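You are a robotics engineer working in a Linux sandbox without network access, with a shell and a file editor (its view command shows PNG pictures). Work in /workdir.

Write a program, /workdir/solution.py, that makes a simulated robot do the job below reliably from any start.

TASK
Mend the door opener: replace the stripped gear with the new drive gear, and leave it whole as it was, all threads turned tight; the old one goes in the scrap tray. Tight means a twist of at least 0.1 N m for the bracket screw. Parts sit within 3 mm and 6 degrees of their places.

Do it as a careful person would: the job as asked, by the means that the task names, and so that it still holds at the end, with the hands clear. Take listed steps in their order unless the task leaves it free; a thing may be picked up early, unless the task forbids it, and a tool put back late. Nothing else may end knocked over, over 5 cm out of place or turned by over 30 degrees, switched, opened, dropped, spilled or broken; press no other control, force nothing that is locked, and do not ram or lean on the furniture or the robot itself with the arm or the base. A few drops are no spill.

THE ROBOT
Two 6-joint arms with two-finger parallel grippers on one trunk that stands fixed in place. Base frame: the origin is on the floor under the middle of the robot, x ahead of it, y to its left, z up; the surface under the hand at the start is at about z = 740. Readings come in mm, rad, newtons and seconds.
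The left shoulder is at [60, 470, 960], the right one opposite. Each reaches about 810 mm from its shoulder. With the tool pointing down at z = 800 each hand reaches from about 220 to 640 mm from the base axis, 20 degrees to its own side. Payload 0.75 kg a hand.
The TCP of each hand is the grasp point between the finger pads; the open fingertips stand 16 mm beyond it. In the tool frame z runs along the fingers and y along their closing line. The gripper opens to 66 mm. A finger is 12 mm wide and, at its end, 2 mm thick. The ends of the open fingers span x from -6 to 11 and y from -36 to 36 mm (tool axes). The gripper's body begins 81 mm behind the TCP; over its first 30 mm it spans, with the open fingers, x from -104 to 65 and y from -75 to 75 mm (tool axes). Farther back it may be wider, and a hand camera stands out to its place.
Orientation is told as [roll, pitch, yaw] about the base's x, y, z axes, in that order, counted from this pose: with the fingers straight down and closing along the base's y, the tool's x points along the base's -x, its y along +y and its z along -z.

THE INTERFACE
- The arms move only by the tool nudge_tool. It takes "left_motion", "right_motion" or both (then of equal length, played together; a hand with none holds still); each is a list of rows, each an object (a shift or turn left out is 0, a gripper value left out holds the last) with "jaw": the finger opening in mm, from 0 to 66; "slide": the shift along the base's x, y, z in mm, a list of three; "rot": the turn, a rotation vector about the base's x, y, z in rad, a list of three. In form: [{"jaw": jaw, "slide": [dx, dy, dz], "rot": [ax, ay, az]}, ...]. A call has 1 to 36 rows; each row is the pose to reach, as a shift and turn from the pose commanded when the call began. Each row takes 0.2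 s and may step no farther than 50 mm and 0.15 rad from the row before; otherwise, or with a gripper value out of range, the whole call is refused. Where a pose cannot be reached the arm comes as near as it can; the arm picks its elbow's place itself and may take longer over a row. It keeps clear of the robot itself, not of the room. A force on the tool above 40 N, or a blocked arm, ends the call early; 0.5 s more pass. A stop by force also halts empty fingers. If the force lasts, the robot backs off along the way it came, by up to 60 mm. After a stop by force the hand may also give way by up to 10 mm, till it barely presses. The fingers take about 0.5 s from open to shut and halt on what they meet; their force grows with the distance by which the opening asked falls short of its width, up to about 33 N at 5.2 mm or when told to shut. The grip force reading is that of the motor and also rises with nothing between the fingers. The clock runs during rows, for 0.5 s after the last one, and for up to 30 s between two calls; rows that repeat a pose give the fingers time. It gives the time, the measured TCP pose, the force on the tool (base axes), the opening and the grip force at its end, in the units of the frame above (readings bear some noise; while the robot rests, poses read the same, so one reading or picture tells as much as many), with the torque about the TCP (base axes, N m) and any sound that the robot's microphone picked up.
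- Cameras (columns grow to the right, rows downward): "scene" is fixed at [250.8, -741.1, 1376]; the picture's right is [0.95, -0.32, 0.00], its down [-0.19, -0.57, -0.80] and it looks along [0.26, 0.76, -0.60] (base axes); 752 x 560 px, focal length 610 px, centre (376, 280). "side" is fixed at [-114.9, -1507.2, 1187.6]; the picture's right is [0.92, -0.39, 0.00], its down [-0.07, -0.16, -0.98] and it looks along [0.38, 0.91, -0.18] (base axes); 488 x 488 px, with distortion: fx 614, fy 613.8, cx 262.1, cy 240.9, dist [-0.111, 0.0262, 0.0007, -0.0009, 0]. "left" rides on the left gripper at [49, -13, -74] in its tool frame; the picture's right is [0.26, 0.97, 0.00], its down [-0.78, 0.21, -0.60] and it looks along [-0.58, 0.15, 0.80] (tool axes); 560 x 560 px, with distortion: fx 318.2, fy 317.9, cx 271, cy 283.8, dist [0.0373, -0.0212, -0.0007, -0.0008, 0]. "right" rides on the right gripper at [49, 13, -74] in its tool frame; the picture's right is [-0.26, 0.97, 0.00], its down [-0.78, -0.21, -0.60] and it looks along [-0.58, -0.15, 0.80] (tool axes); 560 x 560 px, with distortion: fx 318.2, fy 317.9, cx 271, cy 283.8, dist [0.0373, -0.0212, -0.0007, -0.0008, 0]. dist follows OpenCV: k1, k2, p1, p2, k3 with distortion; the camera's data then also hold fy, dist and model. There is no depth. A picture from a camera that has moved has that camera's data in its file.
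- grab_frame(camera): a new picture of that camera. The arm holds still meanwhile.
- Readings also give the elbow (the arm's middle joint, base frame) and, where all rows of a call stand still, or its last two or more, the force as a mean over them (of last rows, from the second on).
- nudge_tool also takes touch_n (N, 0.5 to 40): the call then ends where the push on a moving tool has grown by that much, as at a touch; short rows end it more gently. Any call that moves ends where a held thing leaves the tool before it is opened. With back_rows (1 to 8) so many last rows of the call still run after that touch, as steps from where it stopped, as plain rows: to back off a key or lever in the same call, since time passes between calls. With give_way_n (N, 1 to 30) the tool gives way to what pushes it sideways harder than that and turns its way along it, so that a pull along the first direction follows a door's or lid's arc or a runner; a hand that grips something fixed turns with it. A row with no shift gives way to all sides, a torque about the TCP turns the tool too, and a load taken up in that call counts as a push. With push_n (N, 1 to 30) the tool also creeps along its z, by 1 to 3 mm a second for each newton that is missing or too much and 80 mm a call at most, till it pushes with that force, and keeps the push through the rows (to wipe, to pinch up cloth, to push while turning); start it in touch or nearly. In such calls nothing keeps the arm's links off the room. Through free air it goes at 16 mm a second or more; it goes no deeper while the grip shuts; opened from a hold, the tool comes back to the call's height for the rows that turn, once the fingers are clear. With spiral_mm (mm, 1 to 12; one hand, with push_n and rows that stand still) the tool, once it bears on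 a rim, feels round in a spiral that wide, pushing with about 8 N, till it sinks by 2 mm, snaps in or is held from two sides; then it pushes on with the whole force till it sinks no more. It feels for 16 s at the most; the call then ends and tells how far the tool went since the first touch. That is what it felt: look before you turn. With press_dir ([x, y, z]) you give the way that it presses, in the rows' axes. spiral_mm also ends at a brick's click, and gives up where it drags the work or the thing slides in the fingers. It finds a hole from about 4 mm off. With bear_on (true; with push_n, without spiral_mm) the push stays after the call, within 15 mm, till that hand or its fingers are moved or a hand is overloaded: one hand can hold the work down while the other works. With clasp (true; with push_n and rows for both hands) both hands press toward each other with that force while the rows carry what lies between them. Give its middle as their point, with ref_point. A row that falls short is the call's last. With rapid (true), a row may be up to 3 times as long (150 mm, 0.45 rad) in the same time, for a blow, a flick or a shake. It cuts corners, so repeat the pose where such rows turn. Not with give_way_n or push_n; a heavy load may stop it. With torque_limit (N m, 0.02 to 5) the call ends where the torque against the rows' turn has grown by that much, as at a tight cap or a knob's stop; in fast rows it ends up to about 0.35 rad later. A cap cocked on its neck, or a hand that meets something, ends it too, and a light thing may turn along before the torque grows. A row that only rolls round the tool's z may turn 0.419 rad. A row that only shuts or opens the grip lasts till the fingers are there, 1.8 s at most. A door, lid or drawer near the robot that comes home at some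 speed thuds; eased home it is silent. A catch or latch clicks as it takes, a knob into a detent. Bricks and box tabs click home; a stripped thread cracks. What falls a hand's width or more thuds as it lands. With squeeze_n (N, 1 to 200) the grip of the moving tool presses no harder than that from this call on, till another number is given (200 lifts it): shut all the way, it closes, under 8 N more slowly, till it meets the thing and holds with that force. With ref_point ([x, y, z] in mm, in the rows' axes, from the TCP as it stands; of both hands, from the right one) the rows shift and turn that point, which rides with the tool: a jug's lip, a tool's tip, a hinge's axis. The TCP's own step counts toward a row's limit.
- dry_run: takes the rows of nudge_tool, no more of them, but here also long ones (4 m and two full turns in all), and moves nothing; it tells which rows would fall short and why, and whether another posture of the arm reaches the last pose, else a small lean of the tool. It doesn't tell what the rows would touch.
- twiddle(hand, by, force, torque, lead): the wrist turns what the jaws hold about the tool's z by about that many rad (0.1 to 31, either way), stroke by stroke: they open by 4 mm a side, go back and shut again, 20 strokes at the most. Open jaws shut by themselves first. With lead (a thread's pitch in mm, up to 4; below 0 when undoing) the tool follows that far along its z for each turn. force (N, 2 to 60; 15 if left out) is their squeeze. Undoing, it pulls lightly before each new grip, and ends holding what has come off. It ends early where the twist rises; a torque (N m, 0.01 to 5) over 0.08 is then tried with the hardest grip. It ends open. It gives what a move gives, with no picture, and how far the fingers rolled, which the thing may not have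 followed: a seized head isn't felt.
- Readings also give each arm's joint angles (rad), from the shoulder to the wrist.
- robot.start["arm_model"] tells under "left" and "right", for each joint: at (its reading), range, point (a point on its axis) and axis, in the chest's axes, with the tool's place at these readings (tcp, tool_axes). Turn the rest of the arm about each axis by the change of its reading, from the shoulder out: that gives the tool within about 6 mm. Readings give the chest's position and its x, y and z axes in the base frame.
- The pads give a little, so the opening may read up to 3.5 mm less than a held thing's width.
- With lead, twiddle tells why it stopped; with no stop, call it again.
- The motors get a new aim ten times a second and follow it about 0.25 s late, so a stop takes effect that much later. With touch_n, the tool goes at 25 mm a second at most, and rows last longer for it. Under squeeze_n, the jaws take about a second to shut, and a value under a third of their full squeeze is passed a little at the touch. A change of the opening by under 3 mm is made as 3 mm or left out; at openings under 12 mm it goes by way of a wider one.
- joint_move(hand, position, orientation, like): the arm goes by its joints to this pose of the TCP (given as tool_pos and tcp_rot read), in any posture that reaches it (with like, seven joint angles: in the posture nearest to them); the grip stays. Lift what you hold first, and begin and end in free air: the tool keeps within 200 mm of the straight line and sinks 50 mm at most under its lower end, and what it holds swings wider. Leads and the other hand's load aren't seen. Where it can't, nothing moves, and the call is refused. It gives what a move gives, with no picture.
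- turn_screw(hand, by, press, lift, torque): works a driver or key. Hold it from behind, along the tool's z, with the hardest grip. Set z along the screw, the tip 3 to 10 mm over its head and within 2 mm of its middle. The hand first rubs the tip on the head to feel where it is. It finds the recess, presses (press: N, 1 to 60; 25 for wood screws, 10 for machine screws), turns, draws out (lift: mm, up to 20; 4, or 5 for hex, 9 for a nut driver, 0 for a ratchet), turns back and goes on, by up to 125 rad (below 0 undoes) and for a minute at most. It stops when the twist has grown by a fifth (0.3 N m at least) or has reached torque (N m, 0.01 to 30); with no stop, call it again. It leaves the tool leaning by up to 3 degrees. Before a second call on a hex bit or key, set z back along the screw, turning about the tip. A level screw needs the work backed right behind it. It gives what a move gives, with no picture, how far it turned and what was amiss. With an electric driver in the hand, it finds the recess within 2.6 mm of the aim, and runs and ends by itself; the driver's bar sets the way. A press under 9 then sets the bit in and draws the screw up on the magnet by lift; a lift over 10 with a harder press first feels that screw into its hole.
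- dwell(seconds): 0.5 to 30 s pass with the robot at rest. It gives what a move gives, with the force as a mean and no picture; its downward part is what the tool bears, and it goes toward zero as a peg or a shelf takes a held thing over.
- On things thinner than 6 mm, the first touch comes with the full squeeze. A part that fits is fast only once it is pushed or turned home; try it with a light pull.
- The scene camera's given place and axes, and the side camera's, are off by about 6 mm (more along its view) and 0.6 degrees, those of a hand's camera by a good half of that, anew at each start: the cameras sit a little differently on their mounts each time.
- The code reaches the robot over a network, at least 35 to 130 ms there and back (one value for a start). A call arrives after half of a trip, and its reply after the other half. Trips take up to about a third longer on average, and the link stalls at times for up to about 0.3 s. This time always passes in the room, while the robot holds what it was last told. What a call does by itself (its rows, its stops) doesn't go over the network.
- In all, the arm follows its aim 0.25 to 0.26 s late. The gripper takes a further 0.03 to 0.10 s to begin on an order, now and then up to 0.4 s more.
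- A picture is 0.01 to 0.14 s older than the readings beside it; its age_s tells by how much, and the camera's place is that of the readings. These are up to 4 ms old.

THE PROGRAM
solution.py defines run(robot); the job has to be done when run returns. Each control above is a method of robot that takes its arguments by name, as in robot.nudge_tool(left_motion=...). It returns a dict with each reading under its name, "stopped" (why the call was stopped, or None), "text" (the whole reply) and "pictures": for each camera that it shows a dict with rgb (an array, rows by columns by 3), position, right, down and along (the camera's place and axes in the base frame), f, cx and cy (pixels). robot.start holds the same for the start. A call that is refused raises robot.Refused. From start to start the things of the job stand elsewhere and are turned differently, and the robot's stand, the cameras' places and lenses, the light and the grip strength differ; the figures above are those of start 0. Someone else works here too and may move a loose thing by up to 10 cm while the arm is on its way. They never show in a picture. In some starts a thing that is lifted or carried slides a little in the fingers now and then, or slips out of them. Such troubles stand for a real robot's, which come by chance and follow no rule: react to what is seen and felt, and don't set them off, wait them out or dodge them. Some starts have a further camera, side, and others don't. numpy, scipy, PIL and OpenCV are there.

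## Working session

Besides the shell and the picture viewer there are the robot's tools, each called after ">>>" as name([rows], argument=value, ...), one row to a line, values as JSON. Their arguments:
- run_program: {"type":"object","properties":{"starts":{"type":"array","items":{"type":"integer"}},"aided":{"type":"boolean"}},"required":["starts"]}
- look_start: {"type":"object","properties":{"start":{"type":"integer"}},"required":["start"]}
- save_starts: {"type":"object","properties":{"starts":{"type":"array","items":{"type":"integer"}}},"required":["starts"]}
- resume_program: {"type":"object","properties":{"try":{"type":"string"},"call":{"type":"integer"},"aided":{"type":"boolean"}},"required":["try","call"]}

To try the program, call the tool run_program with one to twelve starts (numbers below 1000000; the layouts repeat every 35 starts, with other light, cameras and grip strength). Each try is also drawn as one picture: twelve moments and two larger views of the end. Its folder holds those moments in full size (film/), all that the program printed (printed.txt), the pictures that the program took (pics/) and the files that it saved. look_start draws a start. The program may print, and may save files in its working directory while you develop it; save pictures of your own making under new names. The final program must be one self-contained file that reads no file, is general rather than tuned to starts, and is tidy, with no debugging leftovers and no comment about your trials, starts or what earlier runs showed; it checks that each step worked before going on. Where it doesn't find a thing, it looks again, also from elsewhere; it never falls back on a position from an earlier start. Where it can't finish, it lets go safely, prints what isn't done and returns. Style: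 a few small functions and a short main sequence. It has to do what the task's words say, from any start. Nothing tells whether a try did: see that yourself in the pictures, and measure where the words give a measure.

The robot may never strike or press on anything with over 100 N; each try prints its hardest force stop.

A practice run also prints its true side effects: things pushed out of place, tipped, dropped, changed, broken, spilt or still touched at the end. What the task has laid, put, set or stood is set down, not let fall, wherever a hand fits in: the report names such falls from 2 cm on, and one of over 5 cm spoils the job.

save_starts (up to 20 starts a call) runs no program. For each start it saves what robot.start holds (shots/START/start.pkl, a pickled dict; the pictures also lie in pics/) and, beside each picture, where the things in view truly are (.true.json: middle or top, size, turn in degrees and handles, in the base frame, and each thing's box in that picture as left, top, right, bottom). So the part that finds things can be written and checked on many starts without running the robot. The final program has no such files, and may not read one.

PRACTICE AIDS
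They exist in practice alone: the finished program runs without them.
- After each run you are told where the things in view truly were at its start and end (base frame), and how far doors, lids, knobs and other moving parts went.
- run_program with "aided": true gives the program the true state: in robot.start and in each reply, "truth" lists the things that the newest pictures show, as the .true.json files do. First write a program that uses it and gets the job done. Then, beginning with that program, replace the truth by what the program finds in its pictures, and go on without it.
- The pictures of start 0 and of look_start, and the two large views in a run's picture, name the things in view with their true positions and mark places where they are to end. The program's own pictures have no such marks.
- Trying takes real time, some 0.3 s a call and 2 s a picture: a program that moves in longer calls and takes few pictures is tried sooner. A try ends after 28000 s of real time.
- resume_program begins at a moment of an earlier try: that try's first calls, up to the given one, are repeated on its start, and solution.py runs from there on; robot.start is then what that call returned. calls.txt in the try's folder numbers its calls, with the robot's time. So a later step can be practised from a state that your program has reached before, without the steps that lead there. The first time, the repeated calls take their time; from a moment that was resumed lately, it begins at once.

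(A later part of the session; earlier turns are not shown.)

```bash
cd /workdir; sed -n 1320,1600p solution.py
```

```text
    ends = [P[:3, 3] - driver.T[:3, 3] for P in view.patches(yellow, driver.T[2, 3] + 195, (34, 34))]
    axis = min(ends, key=norm, default=np.full(3, 99))
    if good < .5 or norm((block.T - was)[:2, 3]) > 25 or norm(axis[:2]) > 18:
        raise Missed('the screwdriver was not seen standing in its block')
    return axis


def take_driver(bench):
    """Draw the screwdriver out of its block, with the hand tilted against it. Gives the arm."""
    arm, driver = bench.nearest(bench.driver.T), bench.driver
    arm.jaw(64, 1)
    axis, ahead = sight_driver(arm), heading(driver.T[:3, 3] - arm.shoulder)
    square = (heading(driver.T[:, 0]) - ahead + np.pi / 4) % (np.pi / 2) - np.pi / 4
    driver.T = pose(driver.T[:3, 3], turn(np.cross(UP, axis / norm(axis))) @ turn(UP * (ahead + square)))
    grip = pose(UP * HANDLE, pointing(0, SLANT)) @ pose((-2, 0, 0))
    hand = driver.T @ grip
    arm.go(raised(hand, 115))
    arm.go(hand, 12)
    arm.settle(hand, 1.5)
    arm.jaw(0, 3, squeeze_n=200)
    driver.grip, driver.held = grip, inv(raised(grip, (arm.true() - hand)[2, 3]))
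    arm.load, driver.places, driver.T, driver.collar = driver, [driver.T], None, None
    arm.go(raised(hand, 85), 8, free=False)
    arm.check_grip()
    return arm


def dark_tip(views, u, span=36):
    """The upper end of the narrow patch near the pixel u that is dark in all these views, if there is one."""
    x, y = np.maximum(u - span, 0).astype(int)
    light = np.max([view.rgb[y:y + 2 * span, x:x + 2 * span, :3].max(2) for view in views], 0)
    sharp, soft = (cv2.GaussianBlur(light, (0, 0), sigma) for sigma in (1, 3))
    around = cv2.morphologyEx(soft, cv2.MORPH_CLOSE, np.ones((21, 21)))
    at = np.unravel_index(np.argmin(soft / around), soft.shape)
    _, labels = cv2.connectedComponents((sharp < .7 * sharp[at] + .3 * around[at]).astype(np.uint8))
    patch = np.argwhere(labels == labels[at])[:, ::-1]
    end = patch[patch[:, 1] < patch[0, 1] + 12]
    if np.ptp(end[:, 0]) < 17 and end[0, 1] > max(at[0] - 12, 0) and soft[at] < .8 * around[at]:
        return end.mean(0) + (x, y)


def collar_length(view, T):
    """The yellow collar's length in the picture: it grows as the screwdriver slants in the fingers."""
    u = np.linspace(*view.project(apply(T, [UP * 60, UP * HANDLE])), 800)
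    yellowness = view.colour(u + np.array([[[-3, 0]], [[0, 0]], [[3, 0]]])).sum(0) @ [.5, .5, -1, 0]
    rise = yellowness[12:] - yellowness[:-12]
    return norm(view.ray(u[rise.argmax()]) - view.ray(u[rise.argmin()]))


def slide_of(view, T):
    """How far the screwdriver has slid down from the pose T, by the end of its sleeve near the picture's border."""
    slides = np.arange(25, -25, -.25)
    u = view.project(apply(T, [[(-10, y, SLEEVE - slide) for slide in slides] for y in (-8.4, 8.4)]))
    r, g, b, _ = view.colour(u).mean(0).T
    slide = slides[np.argmax(np.where(u[..., 1].min(0) > len(view.rgb), slides <= 0, b < .3 * (r + g) - 8))]
    return slide if abs(slide) > 3 else 0


def sight_tip(arm, views):
    """Note how the screwdriver sits in the fingers: roughly by its handle, then by its tip if that is in view."""
    driver, view, tool = arm.load, views[-1], arm.true()
    slide, collar = slide_of(view, tool @ driver.held), collar_length(view, tool @ driver.held)
    swing = 3.7 * (collar + .003 * slide - driver.collar) if driver.collar else 0
    driver.held, driver.collar = about(PINCH, [0, swing, 0]) @ driver.held @ pose(-UP * slide), collar
    now, eye = tool @ driver.held, view.T[:3, 3]
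    pinch, bit = apply(tool, PINCH), apply(now, UP * BIT)
    u = dark_tip(views, view.project(bit))
    if u is None:
        return view.project(bit)[1] < 10
    axis = pinch - eye - view.ray(u) * ((bit - eye) @ now[:3, 2]) / (view.ray(u) @ now[:3, 2])
    driver.held = inv(tool) @ about(pinch, np.cross((pinch - bit) / norm(pinch - bit), axis / norm(axis))) @ now
    return True


def hover(arm, T):
    """Hold the screwdriver at the pose T, having seen it against more than one background. Gives the last view."""
    views = []
    for shift in (14, 0, -14, 0):
        arm.travel(arm.within_reach(T @ pose((abs(shift) / 2, shift, abs(shift))) @ inv(arm.load.held), 2))
        views.append(arm.view())
        if not shift and sight_tip(arm, views):
            return views[-1]
    raise Missed('the tip of the screwdriver was not seen')


def pinpoint(view, E, p):
    """Where the view shows the small round mark E that should lie at the point p, and how well."""
    T, good, _ = best_fit(fit(view, E, pose(p), p, spread(4, 4, .1, .01, .01, .01), guess, (5, 3, 2, 2))
                          for guess in sweep(view, E, pose(p), 15, 2, 2) + [pose(p)])
    return T[:3, 3], good


def driving(arm, head, angle, height):
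    """The screwdriver's pose over a head, leaning outward no more than the arm's reach needs."""
    for tilt in np.arange(0, .33, .01):
        T = pose(head, pointing(heading(head - arm.shoulder), tilt) @ DOWN) @ level((0, 0, 0), angle)
        if norm(arm.stretch(T @ inv(arm.load.held))) < 592:
            break
    return T @ pose(UP * height)


def drive(arm, head):
    """Bear down on a head and swing the hand round the tip. Tells whether the screw came tight."""
    driver, twists, trim = arm.load, [0], np.zeros(3)
    for angle in np.arange(SWEEP, -SWEEP - .4, -.11):
        trim[2] = max((arm.true() @ driver.held)[2, 3] - head[2], -4)
        T = driving(arm, head + trim, angle, 0)
        arm.go(T @ inv(driver.held), free=False, bear=.025 + .04 * max(twists[-1], 0))
        arm.check_grip()
        trim[:2] += .4 * (head - (arm.true() @ driver.held)[:3, 3])[:2]
        twists.append(arm.get('moment') @ T[:3, 2])
        tight = min(twists[-2:]) > TIGHT or twists[-1] > 1.6 * TIGHT
        if tight or angle < -SWEEP and twists[-1] < TIGHT / 2:
            break
    for height in range(20, 70, 10):
        arm.go(raised(driving(arm, head, angle + .08, 0), height) @ inv(driver.held), 6, free=False)
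        if (arm.true() @ driver.held)[2, 3] > head[2] + 10:
            return tight
    raise Failed('the screwdriver is caught in a screw')


def tighten(bench, name):
    """Tighten a screw with the screwdriver, which is gripped anew when it has turned in the fingers."""
    driver, place = bench.driver, apply(bench.opener.T, SCREWS[name])
    for shift in 3 * SHIFTS:
        if bench.holder() and abs(lean(driver.held) - SLANT) > .11:
            return_driver(bench)
        arm = bench.holder() or take_driver(bench)
        view = hover(arm, driving(arm, apply(bench.opener.T, SCREWS['right']), SWEEP, 22))
        if name != 'right':
            arm.travel(driving(arm, place, SWEEP, 22) @ inv(driver.held))
            view = arm.view()
        head, good = pinpoint(view, HEAD, place)
        head = (head if good > .6 else place) + shift
        arm.go(driving(arm, head, SWEEP, 14) @ inv(driver.held))
        arm.land(driver.held[:3, 3], head, 4.5, 4)
        if drive(arm, head):
            return
    raise Failed(f'the {name} screw does not come tight')


def stand_driver(arm):
    """Lower the screwdriver into its hole and let go."""
    block, driver = arm.bench.block, arm.load
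    yaw = heading(driver.places[0][:, 0])
    aside = pose((-30 - 6 * driver.misses, 18 + 2 * driver.misses, 0))
    view = hover(arm, level(apply(block.T @ HOLSTER, UP * 92), yaw) @ aside)
    guesses = [block.T, *sweep(view, block.edges, block.T, 60)]
    T, good = best_fit(block.fit(view, guess, (5, 5, 2), (.01, .01)) for guess in guesses)
    hole, clear = pinpoint(view, HOLE, apply(flat(T) @ HOLSTER, UP * 65))
    if min(good / .2, clear / .5) < 1:
        raise Missed('the hole in the screwdriver block was not seen')
    block.T = flat(T)
    hand = level(hole - UP * 65, yaw) @ inv(driver.held)
    arm.go(raised(hand, 82))
    arm.land(driver.held[:3, 3], hole + SHIFTS[driver.misses % 6], 6, 8)
    arm.ease(hand, -1)
    arm.press(hand, 5)
    if not -10 < arm.true()[2, 3] - hand[2, 3] < 15:
        arm.go(raised(hand, 90), 8, free=False)
        raise Missed('the screwdriver does not go into its block')
    arm.jaw(60)
    arm.load, driver.T = None, hand @ driver.held
    arm.go(raised(arm.true(), 115), 15, free=False)


def return_driver(bench):
    if bench.holder():
        stand_driver(bench.holder())
    sight_driver(bench.working)


# ---------------------------------------------------------------- the job

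def park(bench, part, *riders):
    move(bench, part, resting_place(bench, part, *riders))


def scrap(bench, part):
    move(bench, part, level([*bench.tray.T[:2, 3], TABLE + 4]))


def take_off_bracket(bench):
    """Park the bracket. If its screws still hold it, undo them further."""
    try:
        park(bench, bench.bracket)
    except Stuck:
        for name in SCREWS:
            spin(bench, name, -1)
        raise


def refit(bench, part):
    move(bench, part, bench.seat(part))


def refit_bracket(bench):
    """Seat the bracket, and again if a screw has tipped over instead of finding its post."""
    refit(bench, bench.bracket)
    for name in SCREWS:
        if head_height(*visit(bench, name)) is None:
            raise Missed(f'the {name} screw is not in its hole')


def go_home(bench):
    for arm in bench.arms:
        arm.travel_alone(arm.home)


def lay_down(bench):
    """Lower the load, if there is one, to a bare place and let go. The screwdriver is laid nearly flat."""
    arm = bench.holder()
    if arm:
        part = arm.load
        _, place = stance(arm, part, part.grip, bare_place(bench, part), True)
        if part is bench.driver:
            place = spun(place, heading(place[:3, 3] - arm.shoulder)) @ pose((-100, 0, 0), turn([0, 1.3, 0]))
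        hand = place @ inv(part.held)
        arm.travel(arm.over(hand))
        set_down(arm, part, hand)
        let_go(arm, place)


def attempt(bench, action, *arguments):
    """Do one step, and start it over after a miss."""
    for tries_left in range(6, -1, -1):
        try:
            if tries_left < 6:
                recover(bench)
            return action(bench, *arguments)
        except (Missed, bench.robot.Refused) as trouble:
            if not tries_left:
                raise Failed(trouble) from trouble
            print(f'Trying again: {trouble}.')


def give_up(bench):
    """Put away what is held, and take the hands clear."""
    has_driver = any(arm.load is bench.driver for arm in bench.arms)
    for action in [return_driver] * has_driver + [lay_down, go_home]:
        try:
            attempt(bench, action)
        except Failed as trouble:
            print(f'While clearing up: {trouble}.')


def plan(bench):
    return [('find the things', survey),
            ('take off the cap', park, bench.cap),
            ('take off the sprocket', park, bench.sprocket, bench.bracket),
            ('undo the left screw', spin, 'left', -1),
            ('undo the right screw', spin, 'right', -1),
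            ('take off the bracket', take_off_bracket),
            ('put the stripped gear in the tray', scrap, bench.old),
            ('fit the new gear', refit, bench.new),
            ('put the bracket back', refit_bracket),
            ('run in the right screw', spin, 'right', 1),
            ('run in the left screw', spin, 'left', 1),
            ('tighten the right screw', tighten, 'right'),
            ('tighten the left screw', tighten, 'left'),
            ('put the screwdriver back', return_driver),
            ('put the sprocket back', refit, bench.sprocket),
            ('put the cap back', refit, bench.cap),
            ('clear the hands', go_home)]


def run(robot):
    bench = Bench(robot)
    steps = plan(bench)
    for done, (_, action, *arguments) in enumerate(steps):
        try:
            attempt(bench, action, *arguments)
        except Failed as trouble:
            print(f'Stopped: {trouble}. Not done:', ', '.join(text for text, *_ in steps[done:]))
            return give_up(bench)
    print('The new gear is in, and the opener is whole again.')
```

```bash
cd /workdir/runs/107_start1080; ls | head; ls pics | wc -l; awk '$0 ~ /./' calls.txt | sed -n 385,520p | cut -c1-170; cat ../../dev/pp.py
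```

```text
calls.txt
film
film.png
pics
printed.txt
solution.py
230
385 602.5 s nudge_tool
386 604.6 s nudge_tool
387 605.6 s nudge_tool
388 606.6 s dwell
389 606.7 s grab_frame
390 607.9 s nudge_tool
391 610.0 s nudge_tool
392 611.4 s nudge_tool
393 613.4 s nudge_tool
394 615.3 s nudge_tool
395 617.2 s nudge_tool
396 619.2 s nudge_tool
397 621.0 s nudge_tool
398 622.8 s nudge_tool
399 624.5 s nudge_tool
400 626.8 s nudge_tool
401 627.6 s joint_move
402 629.1 s nudge_tool
403 630.9 s nudge_tool
404 632.2 s nudge_tool
405 634.4 s nudge_tool
406 636.1 s nudge_tool
407 637.1 s nudge_tool
408 638.0 s nudge_tool
409 639.1 s dwell
410 639.1 s grab_frame
411 640.4 s dwell
412 640.5 s grab_frame
413 641.8 s nudge_tool
414 643.5 s nudge_tool
415 645.2 s nudge_tool
416 649.2 s nudge_tool
417 650.3 s dwell
418 650.3 s grab_frame
419 653.7 s nudge_tool
420 654.7 s dwell
421 654.8 s grab_frame
422 656.1 s dwell
423 656.2 s grab_frame
424 659.7 s nudge_tool
425 660.7 s dwell
426 660.8 s grab_frame
427 664.4 s nudge_tool
428 665.5 s dwell
429 665.5 s grab_frame
430 669.0 s nudge_tool
431 674.2 s nudge_tool
432 675.3 s dwell
433 675.3 s grab_frame
434 676.6 s dwell
435 676.7 s grab_frame
436 682.0 s nudge_tool
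437 687.0 s nudge_tool
438 688.1 s dwell
439 688.1 s grab_frame
440 693.0 s nudge_tool
441 694.0 s dwell
442 694.0 s grab_frame
443 695.5 s dwell
444 695.5 s grab_frame
445 700.4 s nudge_tool
446 701.5 s dwell
447 701.5 s grab_frame
448 706.3 s nudge_tool
449 707.4 s dwell
450 707.4 s grab_frame
451 712.5 s nudge_tool
452 713.6 s dwell
453 713.6 s grab_frame
454 715.0 s dwell
455 715.0 s grab_frame
456 717.5 s nudge_tool
457 718.5 s dwell
458 718.6 s grab_frame
459 724.0 s nudge_tool
460 725.1 s dwell
461 725.1 s grab_frame
462 726.4 s dwell
463 726.4 s grab_frame
464 732.1 s nudge_tool
465 733.2 s dwell
466 733.2 s grab_frame
467 738.8 s nudge_tool
468 739.5 s nudge_tool
469 740.6 s dwell
470 740.6 s grab_frame
471 741.9 s dwell
472 741.9 s grab_frame
473 747.6 s nudge_tool
474 748.7 s dwell
475 748.7 s grab_frame
476 753.9 s nudge_tool
477 757.0 s nudge_tool
478 758.1 s dwell
479 758.1 s grab_frame
480 759.6 s dwell
481 759.6 s grab_frame
482 763.1 s nudge_tool
483 764.2 s dwell
484 764.2 s grab_frame
485 767.5 s nudge_tool
486 768.5 s dwell
487 768.5 s grab_frame
488 771.8 s nudge_tool
489 777.0 s nudge_tool
490 778.0 s dwell
491 778.1 s grab_frame
492 779.3 s dwell
493 779.4 s grab_frame
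494 781.5 s nudge_tool
495 782.6 s dwell
496 782.6 s grab_frame
497 787.8 s nudge_tool
498 790.2 s nudge_tool
499 791.2 s dwell
500 791.3 s grab_frame
501 796.1 s nudge_tool
502 797.1 s dwell
503 797.2 s grab_frame
504 798.6 s dwell
505 798.6 s grab_frame
506 804.0 s nudge_tool
507 809.4 s nudge_tool
508 810.5 s dwell
509 810.5 s grab_frame
510 811.8 s nudge_tool
511 817.0 s nudge_tool
512 819.5 s nudge_tool
513 820.4 s nudge_tool
514 823.4 s nudge_tool
515 824.4 s dwell
516 824.5 s grab_frame
517 825.7 s nudge_tool
518 827.9 s nudge_tool
519 828.8 s nudge_tool
520 830.2 s nudge_tool
"""pp.py run start n1 n2 ... : sheet of a final run's pictures"""
import sys,glob,cv2,numpy as np
r,s=map(int,sys.argv[1:3]); d=f'/workdir/runs/{r:03d}_start{s}/pics/'
ims=[]
for n in sys.argv[3:]:
    f=glob.glob(d+f'{int(n):03d}_*.png')[0]; im=cv2.imread(f); im=cv2.resize(im,(480*im.shape[1]//im.shape[0],480))[:, :480] if im.shape[0]==im.shape[1] else cv2.copyMakeBorder(cv2.resize(im,(480,357)),0,123,0,0,0)
    im=np.ascontiguousarray(im); cv2.putText(im,f.split('/')[-1],(5,20),0,.6,(0,255,255),2); ims.append(im)
w=min(4,len(ims)) if len(ims)!=6 else 3
while len(ims)%w: ims.append(0*ims[0])
cv2.imwrite('/workdir/dev/a.png',np.vstack([np.hstack(ims[i:i+w]) for i in range(0,len(ims),w)]))
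```

```bash
cd /workdir/runs/107_start1080; awk '/grab_frame/{n++; if($1>370 && $1<530) printf "%s:%d(%ss) ", $1,n,$2}' calls.txt; echo; ls pics | sed -n 65,115p | tr '\n' ' '
```

```text
380:34(590.2s) 389:35(606.7s) 410:36(639.1s) 412:37(640.5s) 418:38(650.3s) 421:39(654.8s) 423:40(656.2s) 426:41(660.8s) 429:42(665.5s) 433:43(675.3s) 435:44(676.7s) 439:45(688.1s) 442:46(694.0s) 444:47(695.5s) 447:48(701.5s) 450:49(707.4s) 453:50(713.6s) 455:51(715.0s) 458:52(718.6s) 461:53(725.1s) 463:54(726.4s) 466:55(733.2s) 470:56(740.6s) 472:57(741.9s) 475:58(748.7s) 479:59(758.1s) 481:60(759.6s) 484:61(764.2s) 487:62(768.5s) 491:63(778.1s) 493:64(779.4s) 496:65(782.6s) 500:66(791.3s) 503:67(797.2s) 505:68(798.6s) 509:69(810.5s) 516:70(824.5s) 
236_right.json 236_right.png 239_right.json 239_right.png 286_right.json 286_right.png 289_right.json 289_right.png 339_right.json 339_right.png 342_right.json 342_right.png 349_right.json 349_right.png 373_right.json 373_right.png 376_right.json 376_right.png 386_right.json 386_right.png 394_right.json 394_right.png 414_right.json 414_right.png 417_right.json 417_right.png 427_right.json 427_right.png 437_left.json 437_left.png 459_left.json 459_left.png 461_scene.json 461_scene.png 467_left.json 467_left.png 470_left.json 470_left.png 472_scene.json 472_scene.png 475_left.json 475_left.png 478_left.json 478_left.png 482_right.json 482_right.png 484_scene.json 484_scene.png 488_left.json 488_left.png 491_left.json 
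```

```bash
cd /workdir/runs/107_start1080; ls pics/*.png | sed -n 38,80p | xargs -n1 basename | tr '\n' ' '; cd /workdir/dev; python3 pp.py 107 1080 437 459 461 467 470 472 475 478
```

```text
342_right.png 349_right.png 373_right.png 376_right.png 386_right.png 394_right.png 414_right.png 417_right.png 427_right.png 437_left.png 459_left.png 461_scene.png 467_left.png 470_left.png 472_scene.png 475_left.png 478_left.png 482_right.png 484_scene.png 488_left.png 491_left.png 493_scene.png 496_left.png 499_left.png 502_left.png 504_scene.png 507_left.png 510_left.png 512_scene.png 515_left.png 519_left.png 521_scene.png 524_left.png 528_right.png 530_scene.png 533_right.png 536_right.png 540_left.png 542_scene.png 545_left.png 549_right.png 552_right.png 554_scene.png 
```

View /workdir/dev/a.png

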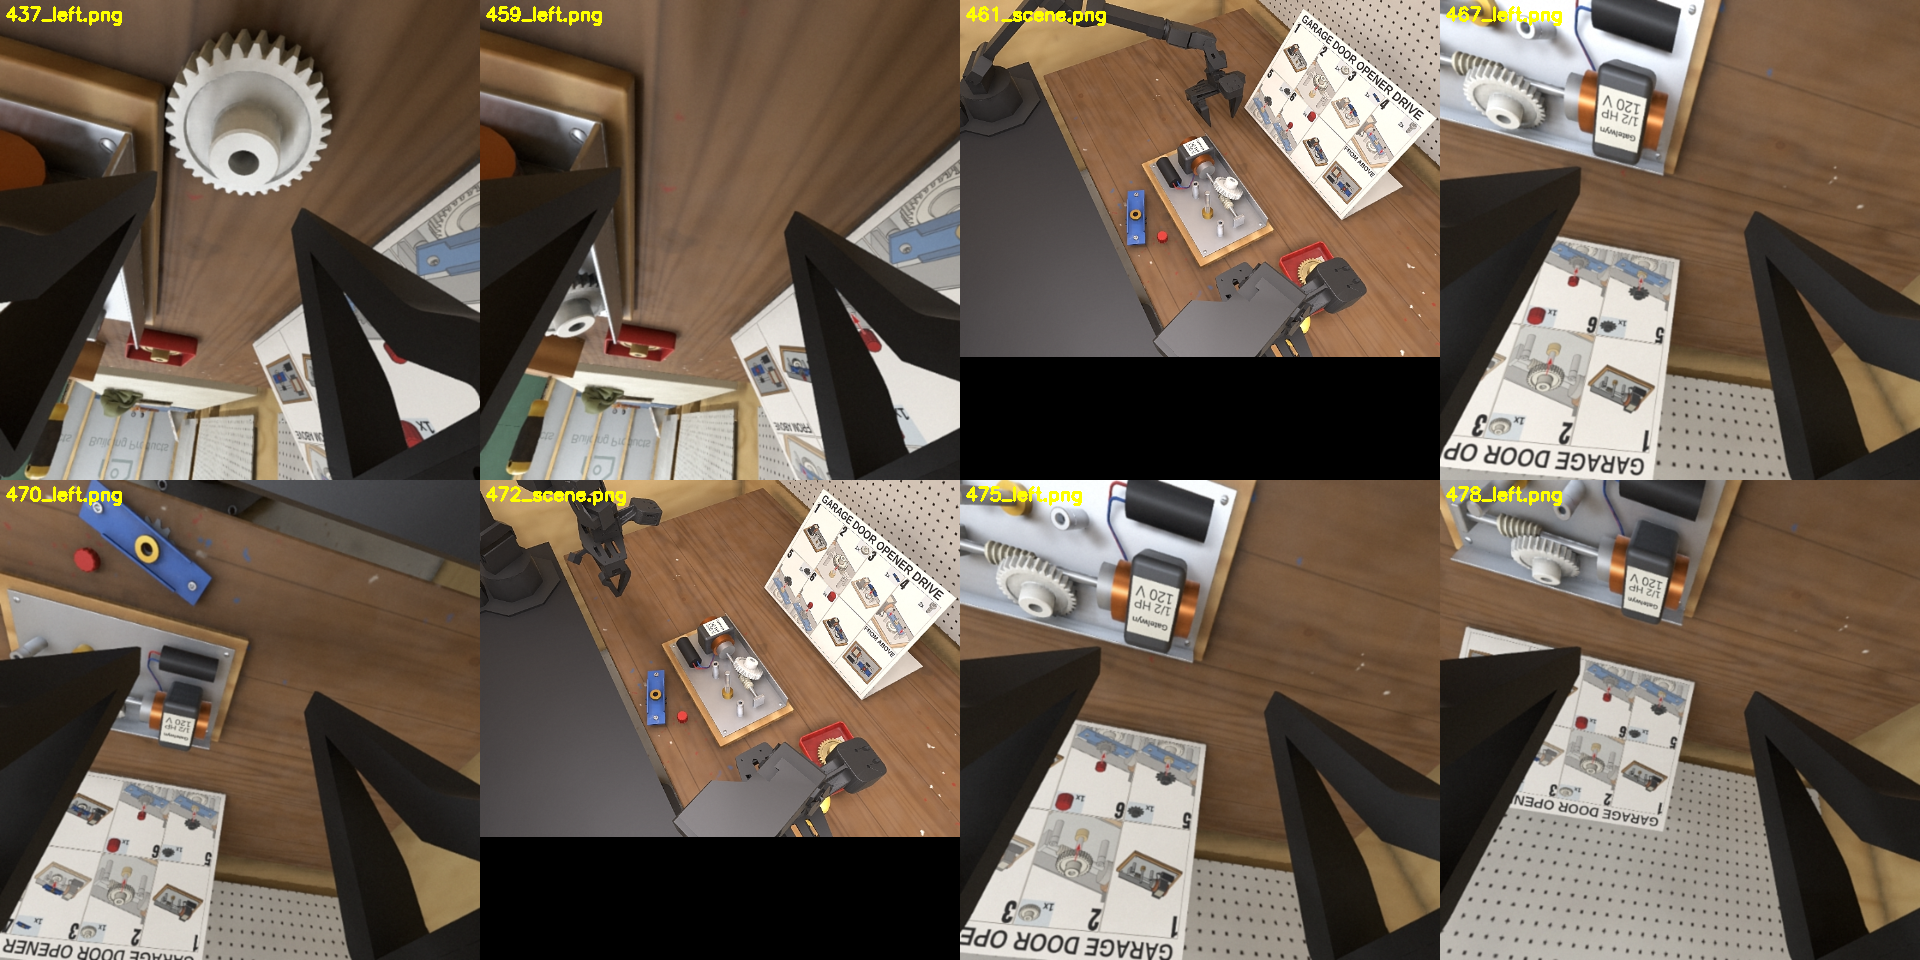

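```bash
cd /workdir/runs/107_start1072; cat printed.txt | head -20; grep -n joint_move calls.txt | awk '{printf "%s(%s) ", $1,$2}'; echo; ls pics/*.png | xargs -n1 basename | tr '\n' ' '
```

```text
Trying again: the sprocket is not in the hand.
Trying again: the bracket is not in the hand.
Trying again: the left screw is not in its hole.
Trying again: the left screw is not in its hole.
Trying again: the left screw is not in its hole.
Trying again: the left screw is not in its hole.
Trying again: the left screw is not in its hole.
Trying again: the left screw is not in its hole.
Stopped: the left screw is not in its hole. Not done: put the bracket back, run in the right screw, run in the left screw, tighten the right screw, tighten the left screw, put the screwdriver back, put the sprocket back, put the cap back, clear the hands
1:1(1.0) 6:6(10.4) 345:345(570.8) 485:485(801.7) 487:487(814.8) 532:532(880.2) 604:604(983.5) 673:673(1085.0) 746:746(1188.3) 815:815(1285.6) 883:883(1384.7) 955:955(1489.8) 
000_left.png 000_right.png 000_scene.png 000_side.png 006_left.png 012_right.png 014_scene.png 018_left.png 024_right.png 028_right.png 033_right.png 052_right.png 061_right.png 073_right.png 087_right.png 090_right.png 095_right.png 1006_right.png 1025_right.png 1033_right.png 1038_right.png 1041_right.png 1044_right.png 1047_right.png 1050_right.png 1054_right.png 114_right.png 125_right.png 133_right.png 138_right.png 142_right.png 195_right.png 198_right.png 248_right.png 251_right.png 261_right.png 266_right.png 269_right.png 320_right.png 323_right.png 372_right.png 375_right.png 382_right.png 397_right.png 400_right.png 404_right.png 426_right.png 432_right.png 440_right.png 447_right.png 465_right.png 468_right.png 477_right.png 482_left.png 495_left.png 505_left.png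 510_right.png 526_right.png 548_right.png 556_right.png 574_right.png 593_right.png 601_right.png 607_right.png 610_right.png 613_right.png 616_right.png 619_right.png 622_right.png 627_right.png 631_right.png 647_right.png 667_right.png 675_right.png 681_right.png 684_right.png 687_right.png 690_right.png 693_right.png 696_right.png 701_right.png 705_right.png 719_right.png 738_right.png 747_right.png 752_right.png 755_right.png 759_right.png 762_right.png 765_right.png 768_right.png 773_right.png 777_right.png 793_right.png 812_right.png 820_right.png 825_right.png 828_right.png 831_right.png 834_right.png 837_right.png 840_right.png 845_right.png 850_right.png 864_right.png 883_right.png 893_right.png 898_right.png 901_right.png 904_right.png 907_right.png 910_right.png 913_right.png 918_right.png 922_right.png 935_right.png 953_right.png 961_right.png 966_right.png 969_right.png 972_right.png 975_right.png 978_right.png 981_right.png 986_right.png 990_right.png 
```

View /workdir/runs/107_start1072/film.png

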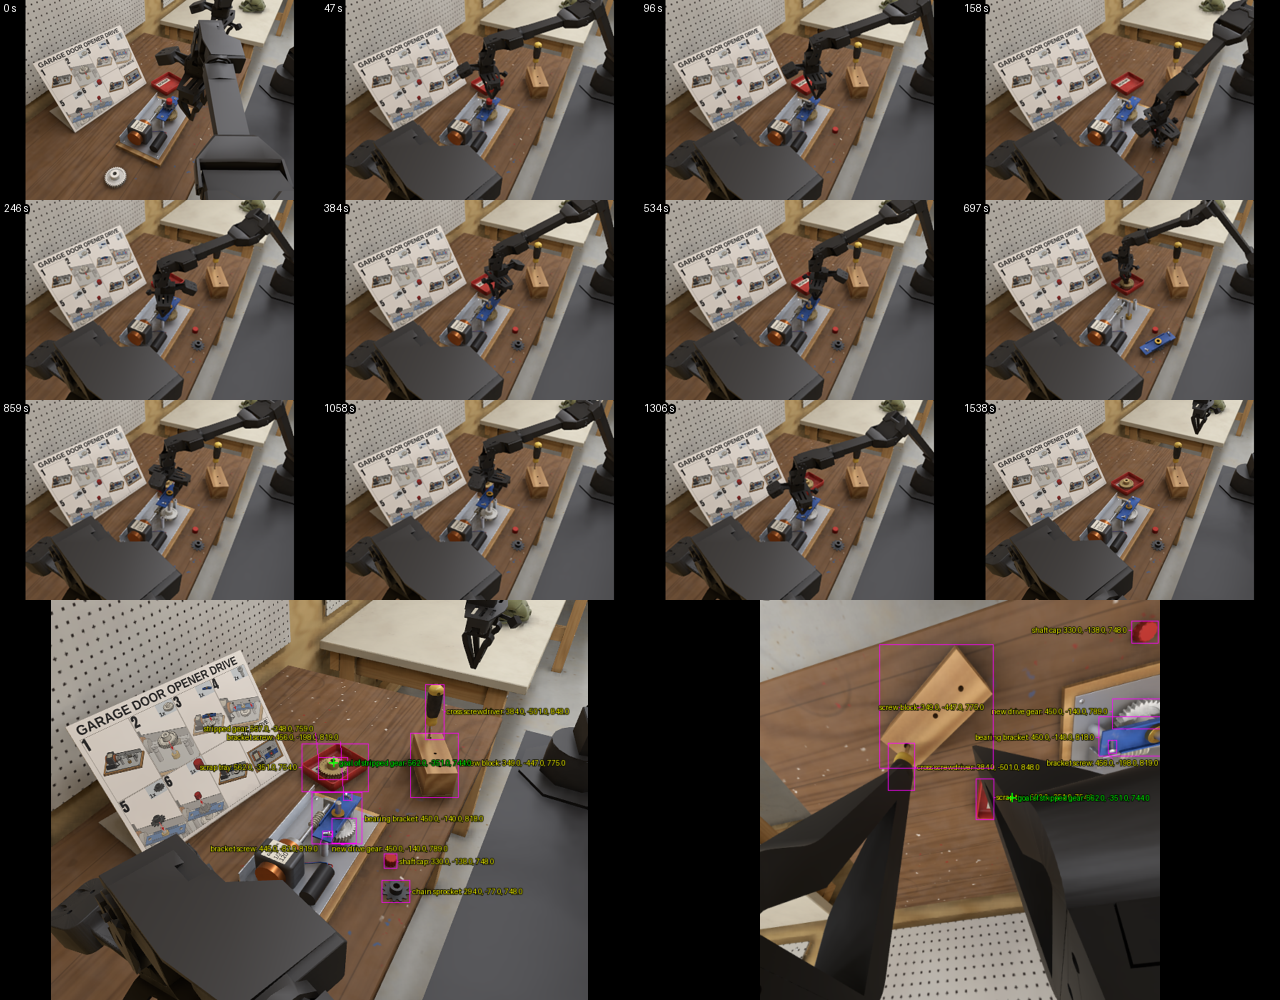

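```bash
cd /workdir/dev; python3 pp.py 107 1072 375 382 397 400 404 426 432 556 574 593 601 607
```

```text
(no output)
```

View /workdir/dev/a.png

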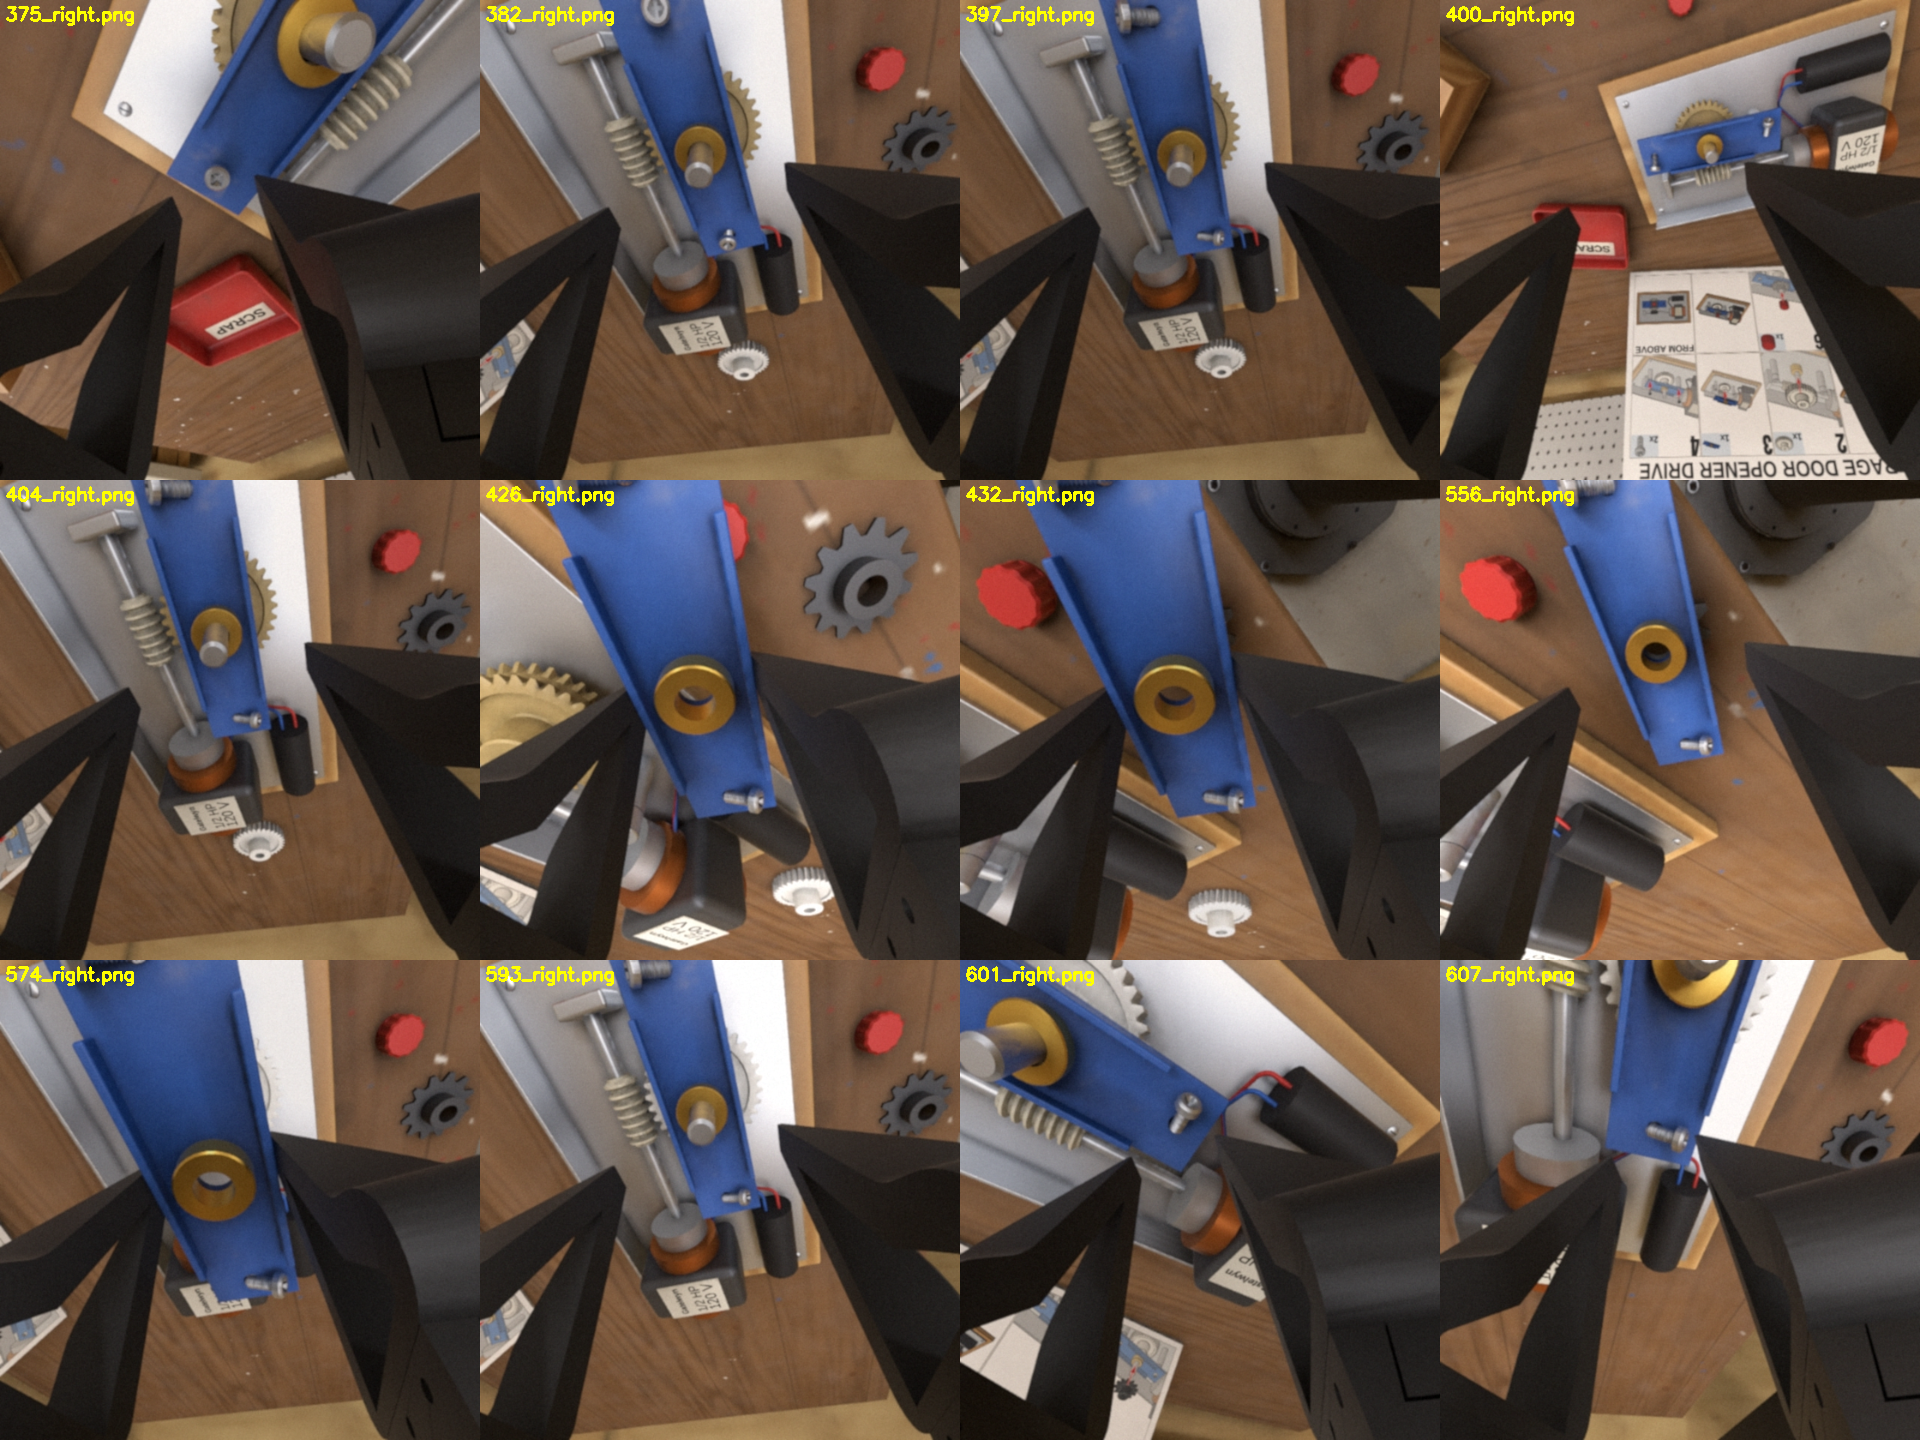

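```bash
cd /workdir/runs; cat ../dev/sm.py; ls | sed 's/_.*//' | sort | uniq -c | awk '{printf "%s:%s ", $2,$1}'; echo; for d in 0[5-9]*_start* 1*_start*; do if grep -q "^Stopped\|^The new gear is in" $d/printed.txt 2>/dev/null && ! grep -q "##" $d/printed.txt; then echo "$d $(grep -v '^The new gear is in' $d/printed.txt | cut -c1-70 | uniq | tr '\n' '|')"; fi; done | awk 'NF>1'
```

```text
"""sm.py run : summary of troubles"""
import sys,glob,re,itertools
for r in sys.argv[1:]:
  r,*only=r.split(':')
  for d in sorted(glob.glob(f'/workdir/runs/{int(r):03d}_*')):
    if only and d.split('start')[-1] not in only: continue
    L=open(d+'/say.txt').read().splitlines(); step=''; out=[]; rocks={}; sweeps=0; lost=0
    for l in L:
        w=l.split()
        if len(w)<3: continue
        if w[2]=='##': step=w[3]
        if w[2]=='rock': rocks[step]=rocks.get(step,0)+1
        if w[2]=='lean': sweeps+=1
        if w[2]=='STOPPED' and 'left the tool' in l and step in ('9','10'): continue
        if w[2]=='MISSED': out.append((step,w[0],' '.join(w[3:])[:60]))
        if w[2]=='STOPPED': out.append((step,w[0],'SLIP' if 'left the tool' in l else 'FORCE' if 'force on' in l else 'STOP '+' '.join(w[3:])[:60]))
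        if 'Failed' in w[0] or 'Error' in w[0]: out.append((step,'',l[:120].replace('<run_path>.','')))
    print(d.split('/')[-1],' '.join(L[-1].split()[2:5]),'rocks',' '.join(f'{k}:{v}' for k,v in rocks.items()),'sweeps',sweeps)
    t=[f'[{k[0]}] {g[0][1]} {k[1]}'+(f' x{len(g)}' if len(g)>1 else '') for k,g in ((k,list(g)) for k,g in itertools.groupby(out,lambda o:(o[0],o[2])))]
    t and print('    '+'; '.join(t))
003:1 004:1 005:2 006:1 007:1 008:1 009:1 010:1 011:1 012:1 013:1 014:1 015:1 016:1 017:1 018:1 019:1 020:1 021:1 022:1 023:1 024:1 025:1 026:1 027:1 028:1 029:1 030:1 031:1 032:1 033:1 034:4 035:2 036:2 037:2 038:1 039:1 040:1 041:1 042:2 043:1 044:4 045:1 046:1 047:1 048:1 049:1 050:8 051:1 052:6 053:6 054:1 055:1 056:1 057:12 058:1 059:12 060:1 061:1 062:1 063:1 064:6 065:12 066:1 067:10 068:12 069:1 070:5 071:4 072:12 076:1 077:6 078:1 079:12 080:12 081:12 082:12 083:12 084:1 085:1 086:1 087:12 088:1 089:1 090:1 091:1 092:12 093:12 094:1 095:12 096:12 097:12 098:12 099:12 100:12 101:11 102:12 103:12 104:12 105:1 106:2 107:12 
097_start1013 Stopped: the bracket is out of reach. Not done: put the bracket back, |
097_start1019 Stopped: the screwdriver was not seen standing in its block. Not done:|
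099_start1025 Trying again: the new gear is not where it was.|
099_start1026 Trying again: the new gear has moved.|
099_start1028 Trying again: the scrap tray has moved.|
099_start1034 Trying again: the scrap tray has moved.|
100_start1037 Trying again: the scrap tray has moved.|
100_start1041 Trying again: the sprocket is not in the hand.|
100_start1044 Trying again: the bracket is not in the hand.|
100_start1045 Trying again: the scrap tray has moved.|
101_start1048 Trying again: the bracket is not in the hand.|Trying again: the right screw is not in its hole.|Trying again: the bracket is not in the hand.|Trying again: the right screw is not in its hole.|Stopped: the right screw is not in its hole. Not done: put the bracket|
101_start1049 Trying again: the scrap tray has moved.|
101_start1051 Stopped: the new gear was not found. Not done: fit the new gear, put t|
101_start1053 Trying again: the sprocket is not in the hand.|
101_start1055 Trying again: the scrap tray has moved.|
101_start1056 Trying again: the tip of the screwdriver was not seen.|
104_start1066 Trying again: the sprocket is not where it was.|Stopped: the sprocket was not found. Not done: take off the bracket, p|
104_start1068 Trying again: the right arm was stopped on its way.|Trying again: the scrap tray has moved.|
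104_start1069 Trying again: the new gear is not in the hand.|Trying again: the shaft cap has moved.|
107_start1072 Trying again: the sprocket is not in the hand.|Trying again: the bracket is not in the hand.|Trying again: the left screw is not in its hole.|Stopped: the left screw is not in its hole. Not done: put the bracket |
107_start1076 Trying again: the hole in the screwdriver block was not seen.|
107_start1080 Trying again: the left arm was stopped on its way.|
```

```bash
cd /workdir/dev; python3 sm.py 79 80 81 82 83 87 92 93 95 96 98 102 103 2>/dev/null | grep -B1 "SLIP\|not in the hand\|Failed" | grep -v '^--' | sed 's/rocks.*//' | cut -c1-330
```

```text
079_start353 ## end 17 
    [6] 355 SLIP; [6] 356 the stripped gear is not in the hand; [6] 357 FORCE; [10] 701 FORCE
079_start359 ## FAILED in 
    [3] 200 a screw is not in its hole x7; [3]  Failed: a screw is not in its hole
080_start362 ## FAILED in 
    [2] 57 SLIP; [2] 58 the left arm was stopped on its way; [2]  Failed: the sprocket was not found
080_start364 ## end 17 
    [4] 248 SLIP
080_start368 ## end 17 
    [2] 60 the sprocket is not in the hand; [2] 61 FORCE
080_start369 ## FAILED in 
    [9] 494 a screw is not in its hole x7; [9]  Failed: a screw is not in its hole
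080_start370 ## FAILED in 
    [8] 438 SLIP; [8] 439 the right arm was stopped on its way; [8] 470 the bracket has moved; [9] 534 a screw is not in its hole x7; [9]  Failed: a screw is not in its hole
080_start371 ## FAILED in 
    [4] 313 a screw is not in its hole; [15] 1010 the shaft cap does not go down x7; [15]  Failed: the shaft cap does not go down
081_start369 ## end 17 
    [6] 352 STOP True [432.64 45.02 900.33] 28.9; [6] 355 STOP True [428.77 42.45 895.61] 28.9; [13] 818 the screwdriver block was not seen x2; [14] 863 SLIP; [14] 864 the sprocket is not in the hand
081_start381 ## end 17 
    [7] 441 SLIP; [7] 442 the left arm was stopped on its way; [9] 666 FORCE
081_start384 ## FAILED in 
    [13] 859 the tip of the screwdriver was not seen x7; [13]  Failed: the tip of the screwdriver was not seen
082_start385 ## FAILED in 
    [8] 482 the bracket does not go down; [8] 503 the bracket is not in the hand; [8] 536 the bracket has moved; [8] 548 FORCE x2; [8] 554 the bracket was not gripped well; [8] 584 FORCE; [8] 586 the bracket does not come up; [8] 599 FORCE x2; [8] 675 the left screw is not in its hole; [8] 720 the bracket is not in the hand; [8]
082_start391 ## FAILED in 
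    [0]  Failed: the screwdriver block was not found
082_start393 ## end 17 
    [4] 212 SLIP
083_start399 ## FAILED in 
    [4] 287 SLIP x2; [4] 374 FORCE; [8] 569 SLIP; [8] 570 the left arm was stopped on its way; [8] 593 the bracket was not gripped well; [8] 600 the bracket has moved; [8] 670 the bracket is not where it was x4; [8]  Failed: the bracket is not where it was
083_start402 ## FAILED in 
    [7] 391 the new gear is not where it was; [8] 444 SLIP; [8] 445 the bracket is not in the hand; [13] 825 the screwdriver block was not seen x7; [13]  Failed: the screwdriver block was not seen
083_start404 ## end 17 
    [4] 236 SLIP; [11] 773 FORCE
087_start411 ## FAILED in 
    [8] 466 the bracket does not go down x7; [8]  Failed: the bracket does not go down
092_start423 ## end 17 
    [14] 904 SLIP; [14] 905 the left arm was stopped on its way; [15] 962 the shaft cap is not where it was
092_start424 ## FAILED in 
    [8] 454 SLIP; [8] 455 the left arm was stopped on its way; [8] 472 FORCE x4; [9] 748 FORCE; [9]  Failed: the right screw does not turn
093_start431 ## end 17 
    [2] 60 the sprocket is not in the hand; [15] 927 the shaft cap is not where it was
093_start434 ## end 17 
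    [4] 224 SLIP; [4] 242 FORCE
095_start443 ## end 17 
    [7] 389 SLIP; [7] 390 the left arm was stopped on its way
```

```bash
cd /workdir/runs; ls 080_start370 080_start370/film 101_start1048/film | head -60; python3 - <<'E'
import cv2,numpy as np
ims=[]
for d in '080_start370 082_start385 083_start399 092_start424 101_start1048 080_start362 103_start1043 080_start369'.split():
    im=cv2.imread(f'/workdir/runs/{d}/film.png')
    im=im[600:,:640].copy(); cv2.putText(im,d,(55,20),0,.7,(0,255,255),2); ims.append(cv2.resize(im[:,50:590],None,fx=.9,fy=.9))
cv2.imwrite('/workdir/dev/a.png',np.vstack([np.hstack(ims[:4]),np.hstack(ims[4:])]))
E
```

```text
080_start370:
calls.txt
film
film.png
log.pkl
notes.pkl
pics
printed.txt
say.txt
solution.py
states.pkl

080_start370/film:
00_0s.png
01_31s.png
02_79s.png
03_119s.png
04_185s.png
05_261s.png
06_406s.png
07_557s.png
08_696s.png
09_759s.png
10_900s.png
11_1035s.png

101_start1048/film:
00_0s.png
01_40s.png
02_85s.png
03_139s.png
04_218s.png
05_335s.png
06_543s.png
07_672s.png
08_835s.png
09_1028s.png
10_1266s.png
11_1560s.png
```

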